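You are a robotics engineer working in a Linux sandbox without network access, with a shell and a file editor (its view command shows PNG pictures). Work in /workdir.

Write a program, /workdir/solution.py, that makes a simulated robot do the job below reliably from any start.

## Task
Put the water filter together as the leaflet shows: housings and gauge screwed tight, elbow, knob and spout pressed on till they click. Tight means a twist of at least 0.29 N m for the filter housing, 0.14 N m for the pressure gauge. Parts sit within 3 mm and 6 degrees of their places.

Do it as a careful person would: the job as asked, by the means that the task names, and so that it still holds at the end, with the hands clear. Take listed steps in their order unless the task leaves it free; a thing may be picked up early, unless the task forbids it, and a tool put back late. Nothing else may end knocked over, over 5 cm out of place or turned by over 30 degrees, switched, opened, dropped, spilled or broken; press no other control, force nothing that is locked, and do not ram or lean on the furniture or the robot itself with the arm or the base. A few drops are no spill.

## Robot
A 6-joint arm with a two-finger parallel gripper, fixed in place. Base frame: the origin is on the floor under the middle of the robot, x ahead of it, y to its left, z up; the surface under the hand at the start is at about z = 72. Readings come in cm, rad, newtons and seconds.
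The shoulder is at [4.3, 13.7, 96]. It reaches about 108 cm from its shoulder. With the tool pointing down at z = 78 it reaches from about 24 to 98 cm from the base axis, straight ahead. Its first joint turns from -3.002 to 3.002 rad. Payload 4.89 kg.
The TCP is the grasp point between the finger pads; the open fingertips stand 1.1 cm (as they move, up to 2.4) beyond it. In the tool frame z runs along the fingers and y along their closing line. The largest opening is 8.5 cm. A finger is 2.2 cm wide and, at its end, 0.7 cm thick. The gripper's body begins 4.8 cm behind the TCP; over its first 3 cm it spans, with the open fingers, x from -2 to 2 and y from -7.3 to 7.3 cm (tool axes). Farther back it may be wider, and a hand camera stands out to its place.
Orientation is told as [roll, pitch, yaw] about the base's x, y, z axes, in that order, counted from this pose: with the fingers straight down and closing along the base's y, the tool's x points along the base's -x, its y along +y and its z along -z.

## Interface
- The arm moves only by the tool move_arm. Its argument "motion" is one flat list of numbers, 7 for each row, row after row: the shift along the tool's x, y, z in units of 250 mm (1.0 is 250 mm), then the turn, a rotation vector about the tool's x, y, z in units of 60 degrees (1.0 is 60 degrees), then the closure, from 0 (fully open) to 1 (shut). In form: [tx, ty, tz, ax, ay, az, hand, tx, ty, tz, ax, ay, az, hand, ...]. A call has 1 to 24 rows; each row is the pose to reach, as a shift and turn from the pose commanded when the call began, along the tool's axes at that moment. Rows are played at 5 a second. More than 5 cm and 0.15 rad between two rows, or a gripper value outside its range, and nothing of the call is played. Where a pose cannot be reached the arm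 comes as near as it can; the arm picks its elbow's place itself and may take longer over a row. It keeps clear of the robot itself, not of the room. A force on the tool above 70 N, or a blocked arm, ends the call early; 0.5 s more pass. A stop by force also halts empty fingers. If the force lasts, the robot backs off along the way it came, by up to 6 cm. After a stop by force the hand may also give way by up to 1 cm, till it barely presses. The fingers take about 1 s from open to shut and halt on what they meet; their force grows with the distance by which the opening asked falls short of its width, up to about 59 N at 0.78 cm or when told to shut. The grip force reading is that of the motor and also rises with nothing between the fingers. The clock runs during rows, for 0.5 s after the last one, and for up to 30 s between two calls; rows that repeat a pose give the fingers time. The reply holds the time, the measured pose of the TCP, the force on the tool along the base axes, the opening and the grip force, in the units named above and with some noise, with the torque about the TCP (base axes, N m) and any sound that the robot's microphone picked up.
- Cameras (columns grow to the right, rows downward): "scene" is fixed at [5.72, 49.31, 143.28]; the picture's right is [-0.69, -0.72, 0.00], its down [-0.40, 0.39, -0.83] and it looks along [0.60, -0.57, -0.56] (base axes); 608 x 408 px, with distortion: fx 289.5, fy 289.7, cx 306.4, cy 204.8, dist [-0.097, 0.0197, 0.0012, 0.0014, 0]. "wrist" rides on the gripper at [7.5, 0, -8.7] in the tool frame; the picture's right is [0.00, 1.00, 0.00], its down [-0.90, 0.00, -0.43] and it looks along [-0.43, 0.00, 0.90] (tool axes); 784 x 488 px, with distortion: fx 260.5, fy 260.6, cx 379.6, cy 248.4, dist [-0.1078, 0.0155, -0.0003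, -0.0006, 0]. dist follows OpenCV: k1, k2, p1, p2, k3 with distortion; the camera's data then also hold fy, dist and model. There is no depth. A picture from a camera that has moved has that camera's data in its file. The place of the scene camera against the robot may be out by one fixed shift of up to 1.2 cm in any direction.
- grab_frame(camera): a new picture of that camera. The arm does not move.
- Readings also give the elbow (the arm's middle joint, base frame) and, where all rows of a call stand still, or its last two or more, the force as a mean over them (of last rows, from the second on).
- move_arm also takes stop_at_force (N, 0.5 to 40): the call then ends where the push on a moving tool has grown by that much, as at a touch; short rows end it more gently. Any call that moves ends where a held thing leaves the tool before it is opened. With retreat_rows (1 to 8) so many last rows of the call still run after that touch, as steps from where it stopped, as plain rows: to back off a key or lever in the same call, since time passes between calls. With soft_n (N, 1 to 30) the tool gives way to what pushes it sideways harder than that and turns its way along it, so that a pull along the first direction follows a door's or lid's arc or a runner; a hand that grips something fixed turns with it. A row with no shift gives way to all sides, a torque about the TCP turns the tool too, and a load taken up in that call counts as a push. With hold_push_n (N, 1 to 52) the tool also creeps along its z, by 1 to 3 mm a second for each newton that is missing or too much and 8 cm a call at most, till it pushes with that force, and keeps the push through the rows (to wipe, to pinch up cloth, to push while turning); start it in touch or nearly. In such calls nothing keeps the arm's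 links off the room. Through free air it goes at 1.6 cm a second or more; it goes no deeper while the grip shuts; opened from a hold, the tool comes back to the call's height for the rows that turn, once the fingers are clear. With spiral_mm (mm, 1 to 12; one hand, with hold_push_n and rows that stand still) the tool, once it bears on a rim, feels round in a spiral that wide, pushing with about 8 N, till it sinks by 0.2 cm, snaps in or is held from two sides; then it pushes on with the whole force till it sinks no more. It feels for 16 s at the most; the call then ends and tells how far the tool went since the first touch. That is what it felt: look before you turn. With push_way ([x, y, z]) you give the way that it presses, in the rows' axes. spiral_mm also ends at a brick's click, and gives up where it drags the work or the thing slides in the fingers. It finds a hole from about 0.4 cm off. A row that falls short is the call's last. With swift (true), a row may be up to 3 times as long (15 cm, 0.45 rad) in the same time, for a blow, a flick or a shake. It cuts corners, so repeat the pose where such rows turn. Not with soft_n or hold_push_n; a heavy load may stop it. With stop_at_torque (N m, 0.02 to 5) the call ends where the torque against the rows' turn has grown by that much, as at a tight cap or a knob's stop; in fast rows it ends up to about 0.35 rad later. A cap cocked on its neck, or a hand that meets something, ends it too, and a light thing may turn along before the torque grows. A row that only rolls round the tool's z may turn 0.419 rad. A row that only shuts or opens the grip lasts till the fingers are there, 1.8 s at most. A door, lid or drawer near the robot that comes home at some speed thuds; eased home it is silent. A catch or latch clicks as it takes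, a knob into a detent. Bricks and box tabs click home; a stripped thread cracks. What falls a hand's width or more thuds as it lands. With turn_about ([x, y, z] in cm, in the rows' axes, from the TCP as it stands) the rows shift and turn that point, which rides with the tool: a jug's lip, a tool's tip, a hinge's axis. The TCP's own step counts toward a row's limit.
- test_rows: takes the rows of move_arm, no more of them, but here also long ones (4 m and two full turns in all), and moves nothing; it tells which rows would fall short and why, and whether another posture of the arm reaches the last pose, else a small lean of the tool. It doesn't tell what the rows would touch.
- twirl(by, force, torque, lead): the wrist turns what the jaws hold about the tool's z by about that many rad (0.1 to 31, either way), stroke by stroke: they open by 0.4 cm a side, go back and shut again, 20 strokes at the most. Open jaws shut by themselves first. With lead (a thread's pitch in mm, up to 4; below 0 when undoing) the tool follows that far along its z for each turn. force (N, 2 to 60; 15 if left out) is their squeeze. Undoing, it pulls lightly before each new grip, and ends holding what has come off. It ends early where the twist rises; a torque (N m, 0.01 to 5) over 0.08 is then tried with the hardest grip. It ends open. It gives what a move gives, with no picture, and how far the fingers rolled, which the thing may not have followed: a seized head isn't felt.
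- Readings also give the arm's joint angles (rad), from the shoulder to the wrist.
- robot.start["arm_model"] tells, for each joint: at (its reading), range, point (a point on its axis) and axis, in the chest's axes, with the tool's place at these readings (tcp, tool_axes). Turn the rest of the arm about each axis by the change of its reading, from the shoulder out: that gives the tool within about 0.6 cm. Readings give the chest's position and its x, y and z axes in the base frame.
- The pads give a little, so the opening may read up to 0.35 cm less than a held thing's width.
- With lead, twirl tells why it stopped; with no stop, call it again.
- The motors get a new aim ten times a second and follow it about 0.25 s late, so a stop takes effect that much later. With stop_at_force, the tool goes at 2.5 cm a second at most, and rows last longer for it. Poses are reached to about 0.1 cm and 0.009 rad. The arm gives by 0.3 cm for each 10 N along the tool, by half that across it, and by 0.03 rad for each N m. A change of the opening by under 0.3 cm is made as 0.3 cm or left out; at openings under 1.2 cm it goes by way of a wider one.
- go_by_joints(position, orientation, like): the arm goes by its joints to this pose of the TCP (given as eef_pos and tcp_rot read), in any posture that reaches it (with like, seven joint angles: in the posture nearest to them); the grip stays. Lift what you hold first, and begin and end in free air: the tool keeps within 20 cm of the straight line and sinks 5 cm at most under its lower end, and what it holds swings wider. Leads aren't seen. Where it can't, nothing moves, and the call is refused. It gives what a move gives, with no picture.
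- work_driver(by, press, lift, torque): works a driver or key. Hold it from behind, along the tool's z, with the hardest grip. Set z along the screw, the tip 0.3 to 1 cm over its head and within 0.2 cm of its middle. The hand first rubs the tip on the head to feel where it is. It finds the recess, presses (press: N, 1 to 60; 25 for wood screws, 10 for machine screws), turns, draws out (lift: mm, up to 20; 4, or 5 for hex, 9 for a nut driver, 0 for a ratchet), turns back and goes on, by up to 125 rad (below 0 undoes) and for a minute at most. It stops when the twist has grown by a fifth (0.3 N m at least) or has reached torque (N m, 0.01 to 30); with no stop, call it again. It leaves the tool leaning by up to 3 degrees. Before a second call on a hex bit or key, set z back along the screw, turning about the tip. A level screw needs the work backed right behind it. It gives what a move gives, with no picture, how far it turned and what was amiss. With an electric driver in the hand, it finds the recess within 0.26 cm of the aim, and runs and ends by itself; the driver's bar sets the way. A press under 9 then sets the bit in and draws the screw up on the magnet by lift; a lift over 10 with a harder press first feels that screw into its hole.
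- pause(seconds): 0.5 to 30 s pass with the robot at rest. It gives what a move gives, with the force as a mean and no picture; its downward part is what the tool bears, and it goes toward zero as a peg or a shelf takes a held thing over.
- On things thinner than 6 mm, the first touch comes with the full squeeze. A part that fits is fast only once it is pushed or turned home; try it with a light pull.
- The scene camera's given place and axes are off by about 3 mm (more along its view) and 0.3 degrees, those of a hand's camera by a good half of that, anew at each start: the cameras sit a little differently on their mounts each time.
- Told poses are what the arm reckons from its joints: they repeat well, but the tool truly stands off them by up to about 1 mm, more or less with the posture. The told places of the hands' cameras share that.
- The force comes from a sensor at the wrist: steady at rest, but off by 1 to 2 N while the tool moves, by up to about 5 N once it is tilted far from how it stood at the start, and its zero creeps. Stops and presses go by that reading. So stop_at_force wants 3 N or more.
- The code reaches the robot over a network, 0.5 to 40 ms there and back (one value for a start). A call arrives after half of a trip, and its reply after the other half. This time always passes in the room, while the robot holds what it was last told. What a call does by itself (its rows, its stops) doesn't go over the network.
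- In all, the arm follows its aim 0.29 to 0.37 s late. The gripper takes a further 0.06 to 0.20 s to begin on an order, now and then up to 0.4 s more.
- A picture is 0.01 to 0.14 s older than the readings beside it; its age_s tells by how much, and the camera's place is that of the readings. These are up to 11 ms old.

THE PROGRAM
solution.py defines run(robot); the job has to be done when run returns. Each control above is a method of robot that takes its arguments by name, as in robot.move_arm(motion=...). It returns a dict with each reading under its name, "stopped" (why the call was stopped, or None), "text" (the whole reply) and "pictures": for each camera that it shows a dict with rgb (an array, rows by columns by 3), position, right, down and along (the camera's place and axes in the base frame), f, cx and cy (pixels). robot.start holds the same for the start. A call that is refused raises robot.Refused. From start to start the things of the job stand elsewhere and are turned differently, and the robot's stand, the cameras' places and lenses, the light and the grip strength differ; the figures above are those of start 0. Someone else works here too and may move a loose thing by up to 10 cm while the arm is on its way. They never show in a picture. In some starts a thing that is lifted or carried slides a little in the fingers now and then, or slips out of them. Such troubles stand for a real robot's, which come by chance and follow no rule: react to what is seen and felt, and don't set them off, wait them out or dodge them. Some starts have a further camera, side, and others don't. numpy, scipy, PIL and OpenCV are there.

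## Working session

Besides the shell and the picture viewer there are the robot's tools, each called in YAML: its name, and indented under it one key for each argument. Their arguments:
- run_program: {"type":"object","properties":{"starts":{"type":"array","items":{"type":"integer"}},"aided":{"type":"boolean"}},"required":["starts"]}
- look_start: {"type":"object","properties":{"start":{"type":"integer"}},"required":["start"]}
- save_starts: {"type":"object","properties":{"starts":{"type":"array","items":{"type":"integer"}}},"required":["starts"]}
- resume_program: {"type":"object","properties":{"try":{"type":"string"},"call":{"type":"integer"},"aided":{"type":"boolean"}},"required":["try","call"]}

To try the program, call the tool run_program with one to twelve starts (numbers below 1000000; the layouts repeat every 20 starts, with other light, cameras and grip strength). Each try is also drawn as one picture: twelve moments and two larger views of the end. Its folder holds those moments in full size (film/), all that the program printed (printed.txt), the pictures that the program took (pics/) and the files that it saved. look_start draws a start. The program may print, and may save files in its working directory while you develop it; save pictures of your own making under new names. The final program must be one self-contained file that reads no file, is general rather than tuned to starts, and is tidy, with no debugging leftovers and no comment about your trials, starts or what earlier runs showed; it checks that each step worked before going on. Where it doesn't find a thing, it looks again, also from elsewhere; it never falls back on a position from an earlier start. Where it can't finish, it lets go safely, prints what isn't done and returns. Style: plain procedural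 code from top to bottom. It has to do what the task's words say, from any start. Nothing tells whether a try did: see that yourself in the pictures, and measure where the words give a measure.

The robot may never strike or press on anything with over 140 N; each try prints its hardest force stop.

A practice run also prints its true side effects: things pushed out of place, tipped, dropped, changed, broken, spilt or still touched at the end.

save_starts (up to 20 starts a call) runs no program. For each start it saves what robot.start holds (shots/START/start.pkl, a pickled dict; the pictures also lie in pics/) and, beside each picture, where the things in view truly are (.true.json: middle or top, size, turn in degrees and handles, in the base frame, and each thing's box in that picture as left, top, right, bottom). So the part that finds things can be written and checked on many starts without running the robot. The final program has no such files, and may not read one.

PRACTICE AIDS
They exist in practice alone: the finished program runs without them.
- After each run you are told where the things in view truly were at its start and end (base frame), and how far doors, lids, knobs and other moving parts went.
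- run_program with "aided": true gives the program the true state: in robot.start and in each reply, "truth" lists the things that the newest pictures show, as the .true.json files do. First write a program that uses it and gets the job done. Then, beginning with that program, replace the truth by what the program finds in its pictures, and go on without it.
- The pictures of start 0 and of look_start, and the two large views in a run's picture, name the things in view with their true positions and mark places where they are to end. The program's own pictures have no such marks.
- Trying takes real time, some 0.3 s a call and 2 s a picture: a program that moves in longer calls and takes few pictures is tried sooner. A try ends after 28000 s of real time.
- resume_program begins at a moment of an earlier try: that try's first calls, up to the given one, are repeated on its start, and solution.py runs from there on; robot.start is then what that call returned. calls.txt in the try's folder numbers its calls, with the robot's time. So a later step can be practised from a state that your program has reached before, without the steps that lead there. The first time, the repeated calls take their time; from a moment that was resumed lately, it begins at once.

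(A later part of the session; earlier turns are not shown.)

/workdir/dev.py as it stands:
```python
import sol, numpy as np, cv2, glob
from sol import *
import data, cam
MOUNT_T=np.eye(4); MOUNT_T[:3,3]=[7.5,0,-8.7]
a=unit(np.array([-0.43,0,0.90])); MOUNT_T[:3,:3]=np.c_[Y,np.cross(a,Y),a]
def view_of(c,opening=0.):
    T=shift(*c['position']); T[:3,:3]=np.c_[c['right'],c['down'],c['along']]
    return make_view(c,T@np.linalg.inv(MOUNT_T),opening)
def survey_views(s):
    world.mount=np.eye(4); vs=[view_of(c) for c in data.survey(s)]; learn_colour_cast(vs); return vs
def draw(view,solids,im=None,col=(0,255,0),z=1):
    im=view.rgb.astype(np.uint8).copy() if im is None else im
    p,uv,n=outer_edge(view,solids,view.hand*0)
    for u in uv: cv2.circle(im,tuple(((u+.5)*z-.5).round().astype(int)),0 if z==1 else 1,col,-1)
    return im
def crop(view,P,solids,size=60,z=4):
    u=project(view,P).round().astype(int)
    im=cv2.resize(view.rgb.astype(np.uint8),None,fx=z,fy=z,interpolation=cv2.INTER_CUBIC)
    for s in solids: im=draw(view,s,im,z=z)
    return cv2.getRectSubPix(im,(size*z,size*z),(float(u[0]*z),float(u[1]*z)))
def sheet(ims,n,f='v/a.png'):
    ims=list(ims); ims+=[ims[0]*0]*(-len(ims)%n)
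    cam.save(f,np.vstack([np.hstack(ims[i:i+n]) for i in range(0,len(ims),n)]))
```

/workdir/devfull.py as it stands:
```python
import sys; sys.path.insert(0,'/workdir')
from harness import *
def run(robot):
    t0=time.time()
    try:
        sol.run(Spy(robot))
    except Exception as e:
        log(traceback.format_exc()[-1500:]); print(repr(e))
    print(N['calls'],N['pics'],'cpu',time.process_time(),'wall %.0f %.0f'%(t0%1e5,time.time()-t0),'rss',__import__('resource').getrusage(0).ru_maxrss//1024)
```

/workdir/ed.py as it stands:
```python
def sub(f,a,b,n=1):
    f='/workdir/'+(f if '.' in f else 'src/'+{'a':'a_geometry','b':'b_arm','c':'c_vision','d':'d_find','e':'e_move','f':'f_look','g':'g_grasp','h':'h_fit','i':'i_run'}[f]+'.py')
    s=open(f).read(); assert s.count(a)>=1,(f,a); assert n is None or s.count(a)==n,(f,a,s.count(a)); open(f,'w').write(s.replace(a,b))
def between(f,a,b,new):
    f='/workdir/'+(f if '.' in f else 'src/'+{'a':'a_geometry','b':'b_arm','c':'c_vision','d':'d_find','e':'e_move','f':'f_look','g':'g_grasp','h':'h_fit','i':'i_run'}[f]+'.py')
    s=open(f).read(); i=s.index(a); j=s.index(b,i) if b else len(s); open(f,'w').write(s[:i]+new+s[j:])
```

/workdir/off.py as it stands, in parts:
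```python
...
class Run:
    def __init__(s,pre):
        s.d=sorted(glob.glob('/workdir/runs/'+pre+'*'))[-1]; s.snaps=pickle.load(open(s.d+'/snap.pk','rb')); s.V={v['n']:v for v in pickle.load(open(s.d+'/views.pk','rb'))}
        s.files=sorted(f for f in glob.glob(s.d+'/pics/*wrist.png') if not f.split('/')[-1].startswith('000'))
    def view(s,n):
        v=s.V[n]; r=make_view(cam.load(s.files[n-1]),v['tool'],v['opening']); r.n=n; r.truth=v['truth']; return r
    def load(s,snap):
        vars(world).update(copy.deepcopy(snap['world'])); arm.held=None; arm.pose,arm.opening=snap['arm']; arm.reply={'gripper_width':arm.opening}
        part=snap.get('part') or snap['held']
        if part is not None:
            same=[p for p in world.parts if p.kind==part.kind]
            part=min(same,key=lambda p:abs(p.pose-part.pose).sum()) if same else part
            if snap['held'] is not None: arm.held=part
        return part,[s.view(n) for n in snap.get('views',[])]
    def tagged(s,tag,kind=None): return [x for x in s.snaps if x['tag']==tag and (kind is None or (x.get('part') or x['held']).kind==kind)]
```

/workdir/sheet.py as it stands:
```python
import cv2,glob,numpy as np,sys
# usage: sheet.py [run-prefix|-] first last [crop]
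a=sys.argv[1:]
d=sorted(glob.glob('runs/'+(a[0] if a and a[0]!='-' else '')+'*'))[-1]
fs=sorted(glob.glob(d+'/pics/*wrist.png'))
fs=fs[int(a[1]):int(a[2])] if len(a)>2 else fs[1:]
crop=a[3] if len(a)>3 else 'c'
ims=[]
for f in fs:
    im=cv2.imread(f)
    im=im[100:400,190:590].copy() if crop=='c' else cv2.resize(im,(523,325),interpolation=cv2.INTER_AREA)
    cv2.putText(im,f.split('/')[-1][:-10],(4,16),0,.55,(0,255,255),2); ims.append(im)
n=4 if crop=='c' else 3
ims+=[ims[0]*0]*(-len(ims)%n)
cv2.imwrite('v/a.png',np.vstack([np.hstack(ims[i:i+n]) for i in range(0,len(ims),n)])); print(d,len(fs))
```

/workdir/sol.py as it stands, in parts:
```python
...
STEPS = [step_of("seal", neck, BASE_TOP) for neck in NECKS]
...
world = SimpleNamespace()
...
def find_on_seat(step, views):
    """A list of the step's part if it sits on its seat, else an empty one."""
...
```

```bash
cd /workdir && python - <<'EOF'
from ed import *
sub('off.py',"if not f.split('/')[-1].startswith('000'))","if not f.split('/')[-1].startswith('000')); s.files.sort(key=lambda f:int(f.split('/')[-1].split('_')[0]))")
sub('sheet.py',"fs=sorted(glob.glob(d+'/pics/*wrist.png'))","fs=sorted(glob.glob(d+'/pics/*wrist.png'),key=lambda f:int(f.split('/')[-1].split('_')[0]))")
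EOF
cat > t16.py <<'EOF'
from off import *
sol.SURE_ON_SEAT=-1
for pre,k in (('028_start0',1),('028_start1',1),('028_start1',2)):
  R=Run(pre); s=R.tagged('survey')[k]; R.load(s); n0=max(n for n,v in R.V.items() if v['call']<=s['call']); views=[R.view(n) for n in range(n0-14,n0+1)]
  out=[]
  for i,st in enumerate(STEPS[:12]):
    if i<3: continue
    world.done=STEPS[:i]; r=find_on_seat(st,views); out.append((st.kind[:4],[('%.2f'%p.merit,'%.2f'%p.pose[2,3]) for p in r]))
  print(pre,out)
EOF
python t16.py
```

```text
028_start0 [('sedi', [('0.46', '77.03')]), ('carb', [('0.74', '77.04')]), ('soft', [('0.68', '77.03')]), ('hous', [('0.88', '75.97')]), ('hous', [('0.87', '75.97')]), ('hous', [('0.91', '75.98')]), ('gaug', [('1.25', '75.81')]), ('knob', [('0.15', '75.80')]), ('elbo', [('0.24', '75.78')])]
028_start1 [('sedi', [('0.49', '77.02')]), ('carb', [('0.86', '77.04')]), ('soft', [('0.72', '77.01')]), ('hous', [('0.79', '75.97')]), ('hous', [('0.83', '75.98')]), ('hous', [('0.80', '75.98')]), ('gaug', [('1.29', '75.80')]), ('knob', [('0.15', '75.80')]), ('elbo', [('0.24', '75.78')])]
028_start1 [('sedi', [('0.48', '77.02')]), ('carb', [('0.80', '77.04')]), ('soft', [('0.69', '77.02')]), ('hous', [('0.77', '75.97')]), ('hous', [('0.82', '75.97')]), ('hous', [('0.80', '75.98')]), ('gaug', [('1.28', '75.80')]), ('knob', [('1.35', '75.78')]), ('elbo', [('1.30', '75.76')])]
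```

```bash
cd /workdir
cp devfull.py solution.py; free -m | head -2
```

```text
               total        used        free      shared  buff/cache   available
Mem:            3984         341        3531          13         333        3642
```

run_program:
  starts: [3,4,5,6,7,8]
  aided: true

```text
start 3: the program ran to its end; ended at 1571 s after 1008 calls; force stops 0; side effects: none; picture: runs/030_start3/film.png
truly, at the start (base frame, cm): filter base middle [72.2, -1.6, 75.4], turned -90.0 degrees; housing seal middle [57.6, 34.4, 73.6], turned -86.0 degrees; sediment cartridge middle [68.5, -30.5, 77.8], turned 91.0 degrees; housing seal middle [58.0, 27.3, 73.6], turned -86.0 degrees; carbon cartridge middle [72.9, -45.3, 77.2], turned -85.0 degrees; housing seal middle [58.5, 20.1, 73.6], turned -86.0 degrees; softener cartridge middle [59.2, -3.2, 77.2], turned 165.0 degrees; filter housing middle [68.4, 33.1, 75.4], turned -95.0 degrees; filter housing middle [66.0, 27.8, 79.0], turned -86.0 degrees; filter housing middle [70.5, 20.6, 79.0], turned -86.0 degrees; pressure gauge middle [43.4, 4.2, 73.7], turned -73.0 degrees; valve knob middle [68.8, -22.1, 73.7], turned -9.0 degrees; swan spout middle [63.5, -46.0, 73.6], turned 60.0 degrees; leaflet middle [89.8, 6.3, 85.3], turned -90.0 degrees; draining tray middle [62.5, 27.6, 72.7], turned -86.0 degrees
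truly, at the end (base frame, cm): filter base middle [72.2, -1.6, 75.4], turned -90.0 degrees; housing seal middle [75.0, -10.4, 75.7], turned -131.0 degrees; sediment cartridge middle [75.0, 7.2, 82.3], turned 121.0 degrees; housing seal middle [75.0, -1.6, 75.7], turned -71.0 degrees; carbon cartridge middle [75.0, -1.6, 82.3], turned -55.0 degrees; housing seal middle [75.0, 7.3, 75.7], turned -162.0 degrees; softener cartridge middle [75.0, -10.4, 82.3], turned 165.0 degrees; filter housing middle [75.0, -10.4, 82.4], turned -139.0 degrees; filter housing middle [75.0, -1.6, 82.4], turned -136.0 degrees; filter housing middle [75.0, 7.2, 82.4], turned -77.0 degrees; inlet elbow middle [67.8, 10.2, 77.4], turned -92.0 degrees; pressure gauge middle [67.8, 2.8, 77.5], turned -19.0 degrees; valve knob middle [67.8, -6.0, 76.9], turned 64.0 degrees; swan spout middle [65.3, -12.8, 82.7], turned -91.0 degrees; draining tray middle [62.5, 27.6, 72.7], turned -86.0 degrees; leaflet middle [89.8, 6.3, 85.3], turned -90.0 degrees
Step 12: the elbow has moved
The water filter is put together.
1008 169 cpu 126.154438196 wall 13241 1839 rss 371

start 4: the program ran to its end; ended at 1482 s after 946 calls; force stops 0; side effects: none; picture: runs/030_start4/film.png
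truly, at the start (base frame, cm): filter base middle [86.0, -6.5, 75.4], turned -95.0 degrees; housing seal middle [72.9, 30.0, 73.6], turned -90.0 degrees; sediment cartridge middle [95.7, -42.2, 77.2], turned 158.0 degrees; housing seal middle [72.9, 22.8, 73.6], turned -90.0 degrees; carbon cartridge middle [82.2, -44.3, 77.8], turned 165.0 degrees; housing seal middle [73.0, 15.7, 73.6], turned -90.0 degrees; softener cartridge middle [83.7, -33.9, 77.8], turned 18.0 degrees; filter housing middle [84.9, 30.4, 79.0], turned -90.0 degrees; filter housing middle [80.9, 22.9, 79.0], turned -90.0 degrees; filter housing middle [65.7, -6.3, 74.8], turned 141.0 degrees; inlet elbow middle [98.3, -31.3, 72.9], turned -15.0 degrees; pressure gauge middle [71.7, -52.8, 73.7], turned 25.0 degrees; valve knob middle [78.0, -25.9, 73.7], turned 145.0 degrees; swan spout middle [84.2, -50.2, 72.8], turned -3.0 degrees; draining tray middle [78.7, -35.6, 72.9], turned -90.0 degrees
truly, at the end (base frame, cm): filter base middle [85.8, -6.5, 75.4], turned -95.0 degrees; housing seal middle [87.8, -15.6, 75.7], turned -110.0 degrees; sediment cartridge middle [89.4, 2.0, 82.3], turned -178.0 degrees; housing seal middle [88.7, -6.8, 75.7], turned -79.0 degrees; carbon cartridge middle [88.7, -6.8, 82.3], turned -172.0 degrees; housing seal middle [89.4, 1.9, 75.7], turned -140.0 degrees; softener cartridge middle [87.7, -15.5, 82.3], turned 28.0 degrees; filter housing middle [88.6, -6.8, 82.4], turned -145.0 degrees; filter housing middle [89.5, 1.9, 82.4], turned -128.0 degrees; filter housing middle [87.8, -15.6, 82.4], turned 126.0 degrees; inlet elbow middle [82.6, 5.7, 77.4], turned -96.0 degrees; pressure gauge middle [81.9, -1.7, 77.5], turned 70.0 degrees; valve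 knob middle [81.0, -10.5, 76.9], turned 34.0 degrees; swan spout middle [77.9, -17.1, 82.7], turned -93.0 degrees; draining tray middle [77.4, 22.9, 72.7], turned -90.0 degrees
The water filter is put together.
946 149 cpu 98.880812042 wall 13230 1772 rss 373

start 5: the program ran to its end; ended at 1775 s after 1108 calls; force stops 0; side effects: none; picture: runs/030_start5/film.png
truly, at the start (base frame, cm): filter base middle [77.2, 8.4, 75.4], turned -90.0 degrees; housing seal middle [63.1, 45.9, 73.6], turned -92.0 degrees; sediment cartridge middle [62.9, 1.5, 77.2], turned 178.0 degrees; housing seal middle [62.8, 38.8, 73.6], turned -92.0 degrees; carbon cartridge middle [88.1, -17.4, 77.2], turned -152.0 degrees; housing seal middle [62.5, 31.7, 73.6], turned -92.0 degrees; softener cartridge middle [71.2, -14.3, 77.8], turned -54.0 degrees; filter housing middle [73.0, 46.4, 75.4], turned -138.0 degrees; filter housing middle [70.8, 38.5, 79.0], turned -92.0 degrees; filter housing middle [57.9, 14.2, 74.8], turned 147.0 degrees; inlet elbow middle [72.9, -33.6, 73.5], turned 72.0 degrees; pressure gauge middle [64.3, -35.8, 73.7], turned -130.0 degrees; valve knob middle [75.4, -22.0, 73.7], turned -124.0 degrees; swan spout middle [77.5, -36.0, 72.9], turned 163.0 degrees; draining tray middle [67.3, 38.6, 72.7], turned -92.0 degrees; draining tray middle [68.0, -19.0, 72.9], turned -89.0 degrees
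truly, at the end (base frame, cm): filter base middle [77.0, 8.4, 75.4], turned -90.0 degrees; housing seal middle [79.8, -0.4, 75.7], turned -112.0 degrees; sediment cartridge middle [79.7, 17.2, 82.3], turned -167.0 degrees; housing seal middle [79.8, 8.4, 75.7], turned -137.0 degrees; carbon cartridge middle [79.8, 8.4, 82.3], turned -135.0 degrees; housing seal middle [79.7, 17.2, 75.7], turned -135.0 degrees; softener cartridge middle [79.9, -0.3, 82.3], turned -38.0 degrees; filter housing middle [79.8, -0.4, 82.4], turned 134.0 degrees; filter housing middle [79.7, 17.2, 82.4], turned -112.0 degrees; filter housing middle [79.8, 8.4, 82.4], turned -19.0 degrees; inlet elbow middle [72.5, 20.2, 77.4], turned -91.0 degrees; pressure gauge middle [72.5, 12.8, 77.5], turned -74.0 degrees; valve knob middle [72.6, 4.0, 76.9], turned -109.0 degrees; swan spout middle [70.2, -2.7, 82.7], turned -92.0 degrees
Step 5: the carbon does not go onto its seat
Step 10: the gauge does not go onto its seat
The water filter is put together.
1108 197 cpu 164.176432075 wall 13230 2129 rss 379

start 6: the program ran to its end; ended at 1864 s after 1079 calls; force stops 0; side effects: none; picture: runs/030_start6/film.png
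truly, at the start (base frame, cm): filter base middle [67.2, -6.6, 75.4], turned -90.0 degrees; housing seal middle [51.7, 30.2, 73.6], turned -87.0 degrees; sediment cartridge middle [55.0, -12.1, 77.2], turned 180.0 degrees; housing seal middle [52.1, 23.1, 73.6], turned -87.0 degrees; carbon cartridge middle [61.9, -31.2, 77.8], turned 88.0 degrees; housing seal middle [52.5, 16.0, 73.6], turned -87.0 degrees; softener cartridge middle [53.0, -5.8, 77.2], turned -150.0 degrees; filter housing middle [50.1, 5.7, 74.8], turned 127.0 degrees; filter housing middle [60.1, 23.6, 79.0], turned -87.0 degrees; filter housing middle [64.5, 16.3, 79.0], turned -87.0 degrees; inlet elbow middle [68.0, -28.8, 73.5], turned 71.0 degrees; pressure gauge middle [54.4, -54.1, 73.7], turned -9.0 degrees; valve knob middle [63.5, -39.6, 73.7], turned -16.0 degrees; swan spout middle [74.6, -42.3, 73.8], turned -179.0 degrees; draining tray middle [58.7, -35.6, 72.9], turned -90.0 degrees
truly, at the end (base frame, cm): filter base middle [67.0, -6.6, 75.4], turned -90.0 degrees; housing seal middle [69.8, -15.5, 75.7], turned -117.0 degrees; sediment cartridge middle [69.8, 2.2, 82.3], turned -165.0 degrees; housing seal middle [69.9, -6.7, 75.7], turned -90.0 degrees; carbon cartridge middle [69.8, -6.6, 82.3], turned 118.0 degrees; housing seal middle [69.8, 2.2, 75.7], turned -163.0 degrees; softener cartridge middle [69.9, -15.5, 82.3], turned -149.0 degrees; filter housing middle [69.8, -15.4, 82.4], turned -97.0 degrees; filter housing middle [69.8, -6.6, 82.4], turned -137.0 degrees; filter housing middle [69.8, 2.2, 82.4], turned -91.0 degrees; inlet elbow middle [62.6, 5.2, 77.4], turned -90.0 degrees; pressure gauge middle [62.6, -2.2, 77.5], turned 37.0 degrees; valve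 knob middle [62.6, -11.0, 76.9], turned -1.0 degrees; swan spout middle [63.1, -20.8, 82.7], turned 7.0 degrees; draining tray middle [56.6, 23.4, 72.7], turned -87.0 degrees; leaflet middle [84.2, -2.6, 85.3], turned -90.0 degrees
Step 13: the spout has moved
Step 13: the spout cannot be gripped
Step 13: the spout cannot be gripped
Step 13: the spout has moved
Step 13: the spout cannot be gripped
Step 13: the spout cannot be gripped
Not fitted: spout
1079 226 cpu 383.342760568 wall 13230 2259 rss 354

start 7: the program ran to its end; ended at 1524 s after 1001 calls; force stops 0; side effects: none; picture: runs/030_start7/film.png
truly, at the start (base frame, cm): filter base middle [87.2, -1.6, 75.4], turned -90.0 degrees; housing seal middle [74.2, 34.5, 73.6], turned -90.0 degrees; sediment cartridge middle [85.1, -39.8, 77.8], turned -106.0 degrees; housing seal middle [74.2, 27.4, 73.6], turned -90.0 degrees; carbon cartridge middle [93.3, -26.0, 77.2], turned -170.0 degrees; housing seal middle [74.2, 20.3, 73.6], turned -90.0 degrees; softener cartridge middle [76.9, -36.4, 77.8], turned -55.0 degrees; filter housing middle [67.8, 28.7, 75.4], turned 22.0 degrees; filter housing middle [82.2, 27.4, 79.0], turned -90.0 degrees; filter housing middle [74.1, 9.8, 75.1], turned -155.0 degrees; inlet elbow middle [62.8, 4.0, 72.9], turned -121.0 degrees; pressure gauge middle [73.4, -2.7, 73.7], turned -89.0 degrees; valve knob middle [70.4, -50.0, 73.1], turned 77.0 degrees; swan spout middle [85.8, -46.9, 72.8], turned -37.0 degrees
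truly, at the end (base frame, cm): filter base middle [87.0, -1.6, 75.4], turned -91.0 degrees; housing seal middle [89.8, -1.7, 75.7], turned -19.0 degrees; sediment cartridge middle [89.8, 7.1, 82.3], turned -76.0 degrees; housing seal middle [89.7, -10.5, 75.7], turned -122.0 degrees; carbon cartridge middle [89.8, -1.7, 82.3], turned -155.0 degrees; housing seal middle [89.9, 7.1, 75.7], turned -173.0 degrees; softener cartridge middle [89.7, -10.4, 82.3], turned -41.0 degrees; filter housing middle [89.7, -10.5, 82.4], turned 157.0 degrees; filter housing middle [89.9, 7.1, 82.4], turned -112.0 degrees; filter housing middle [89.8, -1.7, 82.4], turned -42.0 degrees; inlet elbow middle [82.7, 10.3, 77.4], turned -91.0 degrees; pressure gauge middle [82.6, 2.8, 77.5], turned -92.0 degrees; valve knob middle [82.5, -6.0, 76.9], turned 137.0 degrees; swan spout middle [80.0, -12.6, 82.7], turned -95.0 degrees; draining tray middle [78.7, 27.4, 72.7], turned -90.0 degrees
Step 13: the fingers met something on their way to the spout
The water filter is put together.
1001 166 cpu 117.543503008 wall 13241 1827 rss 371

start 8: the program ran to its end; ended at 2740 s after 1566 calls; force stops 0; side effects: none; picture: runs/030_start8/film.png
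truly, at the start (base frame, cm): filter base middle [81.4, 14.2, 75.4], turned -89.0 degrees; housing seal middle [68.5, 50.2, 73.6], turned -95.0 degrees; sediment cartridge middle [69.0, 8.1, 77.2], turned -180.0 degrees; housing seal middle [67.9, 43.1, 73.6], turned -95.0 degrees; carbon cartridge middle [81.2, -21.1, 77.8], turned -39.0 degrees; housing seal middle [67.3, 36.0, 73.6], turned -95.0 degrees; softener cartridge middle [61.2, 13.9, 77.2], turned -96.0 degrees; filter housing middle [80.5, 49.6, 79.0], turned -95.0 degrees; filter housing middle [75.9, 42.5, 79.0], turned -95.0 degrees; filter housing middle [53.5, 22.7, 74.8], turned 75.0 degrees; inlet elbow middle [99.2, -7.7, 72.9], turned 27.0 degrees; pressure gauge middle [75.1, -7.2, 74.3], turned -113.0 degrees; valve knob middle [95.3, -14.2, 73.1], turned -60.0 degrees; swan spout middle [78.5, -30.5, 73.4], turned 144.0 degrees; draining tray middle [72.7, -17.3, 72.9], turned -94.0 degrees; leaflet middle [99.8, 18.1, 85.3], turned -90.0 degrees
truly, at the end (base frame, cm): filter base middle [81.4, 14.1, 75.4], turned -89.0 degrees; housing seal middle [84.2, 14.2, 75.7], turned 179.0 degrees; sediment cartridge middle [83.9, 23.0, 82.3], turned -179.0 degrees; housing seal middle [84.4, 5.4, 75.7], turned -123.0 degrees; carbon cartridge middle [84.2, 14.2, 82.3], turned -9.0 degrees; housing seal middle [84.1, 23.1, 75.7], turned -136.0 degrees; softener cartridge middle [84.4, 5.5, 82.3], turned -111.0 degrees; filter housing middle [84.2, 14.2, 82.4], turned -159.0 degrees; filter housing middle [84.0, 23.0, 82.4], turned -114.0 degrees; filter housing middle [84.4, 5.4, 82.4], turned 147.0 degrees; inlet elbow middle [76.8, 25.9, 77.4], turned -90.0 degrees; pressure gauge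 middle [76.9, 18.4, 77.5], turned 164.0 degrees; valve knob middle [77.1, 9.6, 76.9], turned -21.0 degrees; swan spout middle [75.1, 0.7, 82.7], turned -44.0 degrees
Step 11: the knob has moved
Step 12: the elbow cannot be brought upright
Step 12: the elbow cannot be brought upright
Step 13: the spout has moved
Step 13: the spout was not gripped
Step 13: the spout was not gripped
Step 13: the spout was not gripped
Step 13: the spout cannot be gripped
Step 13: the spout has moved
Not fitted: spout
1566 350 cpu 545.234696043 wall 13230 3022 rss 378
```

```bash
cd /workdir
for s in 3 4 5 6 7 8; do echo == $s; ./L 030_start$s | grep 'JUMP\|PRINT\|HOVER False\|NOTE.* [0-9]* None \|ONSEAT' | cut -c1-190 | head -24; done
```

```text
== 3
JUMP call 57 housing seal [70.4, -4.2, 100.7] tilt 2 tcp [56.19 21.13 91.00]
JUMP call 61 housing seal [75.1, 7.3, 88.8] tilt 1 tcp [70.36 -1.56 103.00]
JUMP call 73 housing seal [75.0, 7.3, 75.7] tilt 0 tcp [75.04 7.27 81.63]
JUMP call 102 housing seal [70.4, 0.8, 100.7] tilt 1 tcp [57.06 24.90 91.00]
JUMP call 105 housing seal [75.0, -1.6, 88.7] tilt 1 tcp [70.35 -1.53 103.00]
JUMP call 114 housing seal [75.0, -1.6, 75.7] tilt 0 tcp [75.07 -1.55 81.63]
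JUMP call 147 housing seal [74.9, -10.3, 88.7] tilt 1 tcp [70.37 -1.55 103.00]
JUMP call 157 housing seal [75.0, -10.4, 75.7] tilt 0 tcp [75.06 -10.35 81.63]
JUMP call 184 sediment cartridge [70.2, -1.5, 98.7] tilt 0 tcp [68.59 -30.47 99.00]
JUMP call 188 sediment cartridge [75.0, 7.1, 94.8] tilt 0 tcp [70.35 -1.55 103.00]
JUMP call 189 sediment cartridge [75.0, 7.2, 85.3] tilt 0 tcp [75.02 7.27 99.00]
JUMP call 223 carbon cartridge [69.7, -1.6, 98.9] tilt 12 tcp [72.77 -45.09 99.00]
JUMP call 228 carbon cartridge [74.9, -1.6, 85.3] tilt 1 tcp [74.81 -1.48 99.00]
JUMP call 261 softener cartridge [75.0, -10.3, 94.8] tilt 0 tcp [70.37 -1.55 103.00]
JUMP call 262 softener cartridge [75.0, -10.3, 85.5] tilt 0 tcp [75.12 -10.36 99.00]
JUMP call 295 filter housing [70.3, -1.5, 99.4] tilt 0 tcp [70.54 20.59 99.00]
JUMP call 305 filter housing [75.0, 7.2, 84.0] tilt 0 tcp [75.06 7.28 97.15]
JUMP call 377 filter housing [75.1, -1.6, 84.1] tilt 0 tcp [75.10 -1.51 97.25]
JUMP call 437 filter housing [68.2, 32.0, 94.2] tilt 90 tcp [71.66 31.79 79.17]
JUMP call 438 filter housing [58.1, -8.5, 91.4] tilt 0 tcp [71.66 31.79 95.00]
JUMP call 439 filter housing [58.1, -8.5, 81.3] tilt 1 tcp [57.45 -7.90 95.00]
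JUMP call 480 filter housing [75.0, -10.3, 84.0] tilt 0 tcp [75.02 -10.39 97.31]
JUMP call 542 pressure gauge [70.2, -1.7, 101.1] tilt 12 tcp [43.43 4.47 91.00]
JUMP call 546 pressure gauge [67.7, 2.9, 89.1] tilt 0 tcp [70.37 -1.56 103.00]
== 4
JUMP call 49 draining tray [66.2, 17.9, 48.7] tilt 0 tcp [71.20 17.48 91.00]
JUMP call 58 housing seal [84.2, -8.7, 100.8] tilt 2 tcp [71.21 17.53 91.00]
JUMP call 62 housing seal [89.5, 2.1, 88.8] tilt 2 tcp [84.11 -6.36 103.00]
JUMP call 72 housing seal [89.5, 2.0, 75.7] tilt 0 tcp [89.49 2.05 81.63]
JUMP call 103 housing seal [84.2, -3.8, 100.9] tilt 1 tcp [71.94 20.52 91.00]
JUMP call 107 housing seal [88.9, -6.8, 88.9] tilt 1 tcp [84.11 -6.35 103.00]
JUMP call 116 housing seal [88.9, -6.7, 75.8] tilt 0 tcp [88.79 -6.75 81.63]
JUMP call 151 housing seal [88.0, -15.5, 88.8] tilt 1 tcp [84.11 -6.37 103.00]
JUMP call 160 housing seal [88.1, -15.5, 75.7] tilt 0 tcp [88.07 -15.50 81.63]
JUMP call 188 sediment cartridge [56.1, 2.8, 90.8] tilt 0 tcp [95.22 -42.02 95.00]
JUMP call 189 sediment cartridge [56.2, 2.8, 80.3] tilt 0 tcp [55.53 2.74 95.00]
JUMP call 219 sediment cartridge [84.1, -6.5, 98.7] tilt 1 tcp [56.02 2.62 99.00]
JUMP call 223 sediment cartridge [89.5, 2.1, 94.7] tilt 1 tcp [84.09 -6.35 103.00]
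JUMP call 224 sediment cartridge [89.5, 2.1, 85.3] tilt 1 tcp [89.50 2.02 99.00]
JUMP call 256 carbon cartridge [84.1, -6.3, 98.5] tilt 0 tcp [82.19 -44.33 95.00]
JUMP call 261 carbon cartridge [88.7, -6.7, 85.3] tilt 1 tcp [88.91 -6.73 99.00]
JUMP call 291 softener cartridge [84.1, -6.3, 98.7] tilt 0 tcp [83.71 -33.92 99.00]
JUMP call 294 softener cartridge [88.0, -15.5, 94.6] tilt 0 tcp [84.11 -6.33 103.00]
JUMP call 295 softener cartridge [88.1, -15.5, 85.3] tilt 0 tcp [88.13 -15.54 99.00]
JUMP call 324 filter housing [84.1, -6.5, 99.3] tilt 0 tcp [80.93 22.88 99.00]
JUMP call 333 filter housing [89.5, 2.0, 84.0] tilt 0 tcp [89.53 2.04 97.20]
JUMP call 407 filter housing [88.8, -6.8, 84.1] tilt 0 tcp [88.81 -6.79 97.16]
JUMP call 466 filter housing [65.7, -6.3, 90.2] tilt 90 tcp [67.74 -3.72 78.46]
JUMP call 508 filter housing [88.0, -15.6, 84.2] tilt 0 tcp [87.91 -15.48 97.23]
== 5
JUMP call 58 filter housing [73.1, 44.9, 75.4] tilt 90 tcp [60.83 33.46 75.82]
JUMP call 62 housing seal [75.4, 5.9, 100.7] tilt 1 tcp [60.83 33.46 91.00]
JUMP call 66 housing seal [80.0, 17.3, 88.8] tilt 1 tcp [75.31 8.44 103.00]
JUMP call 75 housing seal [80.0, 17.2, 75.7] tilt 0 tcp [80.02 17.25 81.63]
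JUMP call 108 housing seal [80.1, 8.5, 88.8] tilt 1 tcp [75.32 8.45 103.00]
JUMP call 117 housing seal [80.0, 8.4, 75.7] tilt 0 tcp [80.04 8.45 81.63]
JUMP call 145 housing seal [75.3, 10.8, 100.7] tilt 2 tcp [63.01 43.34 91.00]
JUMP call 149 housing seal [80.1, -0.5, 88.8] tilt 2 tcp [75.34 8.45 103.00]
JUMP call 159 housing seal [80.0, -0.4, 75.7] tilt 0 tcp [80.01 -0.34 81.63]
JUMP call 187 sediment cartridge [75.2, 8.4, 98.8] tilt 0 tcp [62.92 1.55 99.00]
JUMP call 190 sediment cartridge [79.9, 17.3, 94.8] tilt 0 tcp [75.30 8.46 103.00]
JUMP call 191 sediment cartridge [80.0, 17.3, 85.4] tilt 0 tcp [80.00 17.26 99.00]
JUMP call 226 carbon cartridge [75.3, 8.4, 96.8] tilt 0 tcp [88.14 -17.39 99.00]
JUMP call 230 carbon cartridge [80.0, 8.4, 83.4] tilt 0 tcp [80.04 8.45 99.00]
NOTE 235 6 None [-2.40 -0.90 5.00] 
NOTE 237 11 None [1.40 3.70 3.50] 
PRINT Step 5: the carbon does not go onto its seat
JUMP call 241 carbon cartridge [47.8, 1.7, 93.5] tilt 2 tcp [80.27 7.89 103.00]
JUMP call 242 carbon cartridge [47.6, 1.6, 79.1] tilt 2 tcp [47.99 1.61 99.00]
ONSEAT 0s []
JUMP call 313 carbon cartridge [75.3, 8.4, 98.7] tilt 0 tcp [47.84 1.90 99.00]
JUMP call 317 carbon cartridge [80.0, 8.4, 85.3] tilt 0 tcp [80.04 8.45 99.00]
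JUMP call 348 softener cartridge [75.3, 8.4, 98.8] tilt 1 tcp [71.17 -14.25 99.00]
JUMP call 351 softener cartridge [80.1, -0.4, 94.8] tilt 0 tcp [75.33 8.45 103.00]
== 6
JUMP call 54 housing seal [65.5, -9.0, 100.9] tilt 0 tcp [50.15 16.86 91.00]
JUMP call 58 housing seal [70.0, 2.3, 88.8] tilt 1 tcp [65.26 -6.61 103.00]
JUMP call 67 housing seal [70.0, 2.2, 75.7] tilt 0 tcp [69.92 2.22 81.63]
JUMP call 96 housing seal [65.1, -4.3, 100.8] tilt 2 tcp [51.27 20.70 91.00]
JUMP call 100 housing seal [70.1, -6.7, 88.9] tilt 1 tcp [65.24 -6.59 103.00]
JUMP call 110 housing seal [70.1, -6.7, 75.7] tilt 0 tcp [69.94 -6.58 81.63]
JUMP call 144 housing seal [70.0, -15.5, 88.9] tilt 2 tcp [65.24 -6.59 103.00]
JUMP call 154 housing seal [70.0, -15.5, 75.7] tilt 0 tcp [69.97 -15.41 81.63]
JUMP call 187 sediment cartridge [70.0, 2.2, 94.7] tilt 0 tcp [65.25 -6.62 103.00]
JUMP call 188 sediment cartridge [70.0, 2.0, 85.2] tilt 0 tcp [70.00 2.16 99.00]
JUMP call 220 carbon cartridge [65.2, -6.6, 98.6] tilt 0 tcp [61.92 -31.19 99.00]
JUMP call 225 carbon cartridge [70.0, -6.6, 85.3] tilt 1 tcp [69.92 -6.59 99.00]
JUMP call 252 softener cartridge [65.3, -6.6, 98.7] tilt 0 tcp [52.90 -5.75 99.00]
JUMP call 256 softener cartridge [70.1, -15.4, 94.7] tilt 0 tcp [65.24 -6.60 103.00]
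JUMP call 257 softener cartridge [70.2, -15.4, 85.3] tilt 0 tcp [69.88 -15.34 99.00]
JUMP call 289 filter housing [65.4, -6.6, 99.4] tilt 1 tcp [64.53 16.34 99.00]
JUMP call 299 filter housing [69.8, 2.3, 84.1] tilt 0 tcp [69.90 2.19 97.25]
JUMP call 376 filter housing [69.9, -6.6, 84.0] tilt 0 tcp [69.92 -6.53 97.21]
JUMP call 437 filter housing [53.0, 1.8, 98.1] tilt 90 tcp [50.54 -0.34 78.61]
JUMP call 439 filter housing [47.9, -7.7, 81.5] tilt 1 tcp [48.62 -8.12 99.00]
JUMP call 476 filter housing [69.9, -15.3, 84.1] tilt 0 tcp [69.92 -15.43 97.26]
JUMP call 537 pressure gauge [59.1, -5.9, 101.1] tilt 12 tcp [50.27 -49.44 91.00]
JUMP call 541 pressure gauge [62.5, -2.2, 89.1] tilt 1 tcp [65.16 -6.58 103.00]
JUMP call 637 valve knob [65.1, -6.6, 101.2] tilt 12 tcp [63.31 -39.44 91.00]
== 7
JUMP call 49 draining tray [66.2, 22.9, 48.7] tilt 0 tcp [76.58 19.32 80.88]
JUMP call 51 filter housing [68.7, 28.8, 75.4] tilt 90 tcp [76.55 19.31 75.77]
JUMP call 55 housing seal [85.3, 0.7, 100.8] tilt 1 tcp [76.55 19.31 91.00]
JUMP call 58 housing seal [90.0, 7.1, 88.9] tilt 1 tcp [85.30 -1.61 103.00]
JUMP call 76 housing seal [90.0, 7.2, 75.8] tilt 0 tcp [89.99 7.21 81.63]
JUMP call 106 housing seal [85.4, -4.1, 101.1] tilt 1 tcp [76.77 34.62 91.00]
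JUMP call 110 housing seal [89.9, -1.5, 89.1] tilt 2 tcp [85.29 -1.60 103.00]
JUMP call 120 housing seal [90.0, -1.6, 75.7] tilt 0 tcp [90.01 -1.60 81.63]
JUMP call 153 housing seal [90.1, -10.4, 88.7] tilt 1 tcp [85.31 -1.60 103.00]
JUMP call 162 housing seal [90.1, -10.4, 75.7] tilt 0 tcp [90.01 -10.43 81.63]
JUMP call 188 sediment cartridge [79.8, -37.0, 98.7] tilt 0 tcp [85.13 -39.76 85.12]
JUMP call 189 sediment cartridge [79.4, -1.5, 98.6] tilt 0 tcp [79.77 -37.07 103.00]
JUMP call 193 sediment cartridge [90.0, 7.1, 94.8] tilt 0 tcp [85.31 -1.63 103.00]
JUMP call 194 sediment cartridge [90.0, 7.1, 85.3] tilt 0 tcp [90.00 7.18 99.00]
JUMP call 225 carbon cartridge [84.7, -1.7, 98.6] tilt 12 tcp [93.04 -25.89 99.00]
JUMP call 230 carbon cartridge [89.9, -1.7, 85.2] tilt 1 tcp [89.88 -1.60 99.00]
JUMP call 263 softener cartridge [85.3, -1.6, 98.7] tilt 1 tcp [76.89 -36.37 99.00]
JUMP call 267 softener cartridge [90.0, -10.5, 94.9] tilt 1 tcp [85.31 -1.63 103.00]
JUMP call 268 softener cartridge [90.0, -10.4, 85.4] tilt 1 tcp [89.99 -10.41 99.00]
JUMP call 300 filter housing [85.2, -1.7, 99.2] tilt 0 tcp [82.17 27.41 99.00]
JUMP call 310 filter housing [90.0, 7.2, 84.0] tilt 0 tcp [90.03 7.21 97.27]
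JUMP call 371 filter housing [74.2, 9.5, 98.3] tilt 91 tcp [72.01 7.12 78.64]
JUMP call 372 filter housing [50.2, 1.7, 95.9] tilt 0 tcp [72.01 7.12 99.00]
JUMP call 373 filter housing [50.1, 1.7, 81.6] tilt 0 tcp [50.77 1.45 99.00]
== 8
JUMP call 57 housing seal [79.5, 11.5, 100.8] tilt 1 tcp [65.57 38.00 91.00]
JUMP call 61 housing seal [84.0, 23.1, 89.0] tilt 1 tcp [79.52 14.15 103.00]
JUMP call 70 housing seal [84.1, 23.1, 75.7] tilt 0 tcp [83.97 23.06 81.63]
JUMP call 101 housing seal [84.2, 14.3, 89.0] tilt 1 tcp [79.48 14.15 103.00]
JUMP call 110 housing seal [84.2, 14.2, 75.7] tilt 0 tcp [84.19 14.25 81.63]
JUMP call 144 housing seal [84.4, 5.5, 88.9] tilt 2 tcp [79.49 14.14 103.00]
JUMP call 153 housing seal [84.4, 5.4, 75.7] tilt 0 tcp [84.42 5.46 81.63]
JUMP call 188 sediment cartridge [84.0, 23.1, 94.8] tilt 0 tcp [79.52 14.14 103.00]
JUMP call 189 sediment cartridge [84.1, 23.1, 85.4] tilt 0 tcp [84.02 23.07 99.00]
JUMP call 219 carbon cartridge [73.5, 13.0, 98.5] tilt 0 tcp [75.41 -19.51 99.00]
JUMP call 224 carbon cartridge [84.2, 14.2, 85.4] tilt 0 tcp [84.19 14.28 99.00]
JUMP call 253 softener cartridge [79.5, 14.1, 98.7] tilt 0 tcp [61.19 13.97 99.00]
JUMP call 256 softener cartridge [84.4, 5.5, 94.7] tilt 0 tcp [79.49 14.16 103.00]
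JUMP call 257 softener cartridge [84.4, 5.6, 85.3] tilt 0 tcp [84.42 5.47 99.00]
JUMP call 290 filter housing [79.6, 14.0, 99.4] tilt 0 tcp [75.89 42.48 99.00]
JUMP call 301 filter housing [84.0, 23.0, 84.1] tilt 0 tcp [84.04 23.06 97.22]
JUMP call 361 filter housing [73.6, 13.0, 99.4] tilt 0 tcp [75.52 46.31 99.00]
JUMP call 371 filter housing [84.2, 14.2, 84.0] tilt 0 tcp [84.19 14.29 97.24]
JUMP call 429 filter housing [53.5, 22.6, 98.4] tilt 90 tcp [56.72 21.85 78.42]
JUMP call 431 filter housing [63.9, 13.1, 81.5] tilt 1 tcp [63.18 13.10 99.00]
JUMP call 468 filter housing [84.4, 5.4, 84.1] tilt 0 tcp [84.49 5.39 97.26]
JUMP call 536 pressure gauge [79.3, 14.1, 100.6] tilt 12 tcp [75.14 -7.39 91.00]
JUMP call 540 pressure gauge [76.9, 18.4, 79.7] tilt 0 tcp [76.67 18.42 95.00]
JUMP call 627 valve knob [95.8, -20.5, 73.1] tilt 0 tcp [94.03 -13.85 91.00]
```

```bash
cd /workdir && for s in 3 4 5 6 7 8; do ./L 030_start$s | grep '^GRIP' | sed 's/.*kept \([a-z]*\) .*tilt \([0-9.]*\) head.*ERR\[\(.*\)\] ttilt \([0-9.]*\).*/\1 \2 \3 \4/' | awk -v s=$s '{e=sqrt($3*$3+$4*$4+$5*$5); d=$2-$6; if(d<0)d=-d; n++; if(e>0.3||d>3) print s,$0} END{print s,"n",n}'; done
```

```text
3 spout 0.1 0.28 -0.14 -0.01 2.0
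3 n 19
4 n 19
5 carbon 0.1 0.08 0.04 1.93 0.0
5 carbon 0.3 0.13 -0.22 1.50 3.0
5 housing 0.2 0.32 -0.07 -0.16 3.0
5 gauge 0.2 0.03 0.02 0.79 1.0
5 gauge 0.3 0.05 0.01 1.03 1.0
5 elbow 67.1 0.32 0.16 0.04 68.0
5 n 23
6 n 16
7 n 18
8 elbow 90.1 0.36 0.03 -0.17 91.0
8 n 16
```

```bash
cd /workdir && ls && wc -l src/*
```

```text
L
__pycache__
all_truth.txt
base_geo.py
build.sh
cam.py
data.py
dev.py
devfull.py
dry.py
ed.py
fit0.py
harness.py
lib0.py
lib1.py
mount2.npy
off.py
pics
r10.sh
r5.sh
rd.sh
runs
sheet.py
shots
sol.py
solution.py
src
start0
t1.py
t10.py
t11.py
t12.py
t13.py
t14.py
t15.py
t16.py
t2.py
t3.py
t4.py
t5.py
t6.py
t7.py
t8.py
t9.py
v
  198 src/a_geometry.py
   60 src/b_arm.py
  274 src/c_vision.py
  268 src/d_find.py
  167 src/e_move.py
  152 src/f_look.py
  223 src/g_grasp.py
  161 src/h_fit.py
  166 src/i_run.py
 1669 total
```

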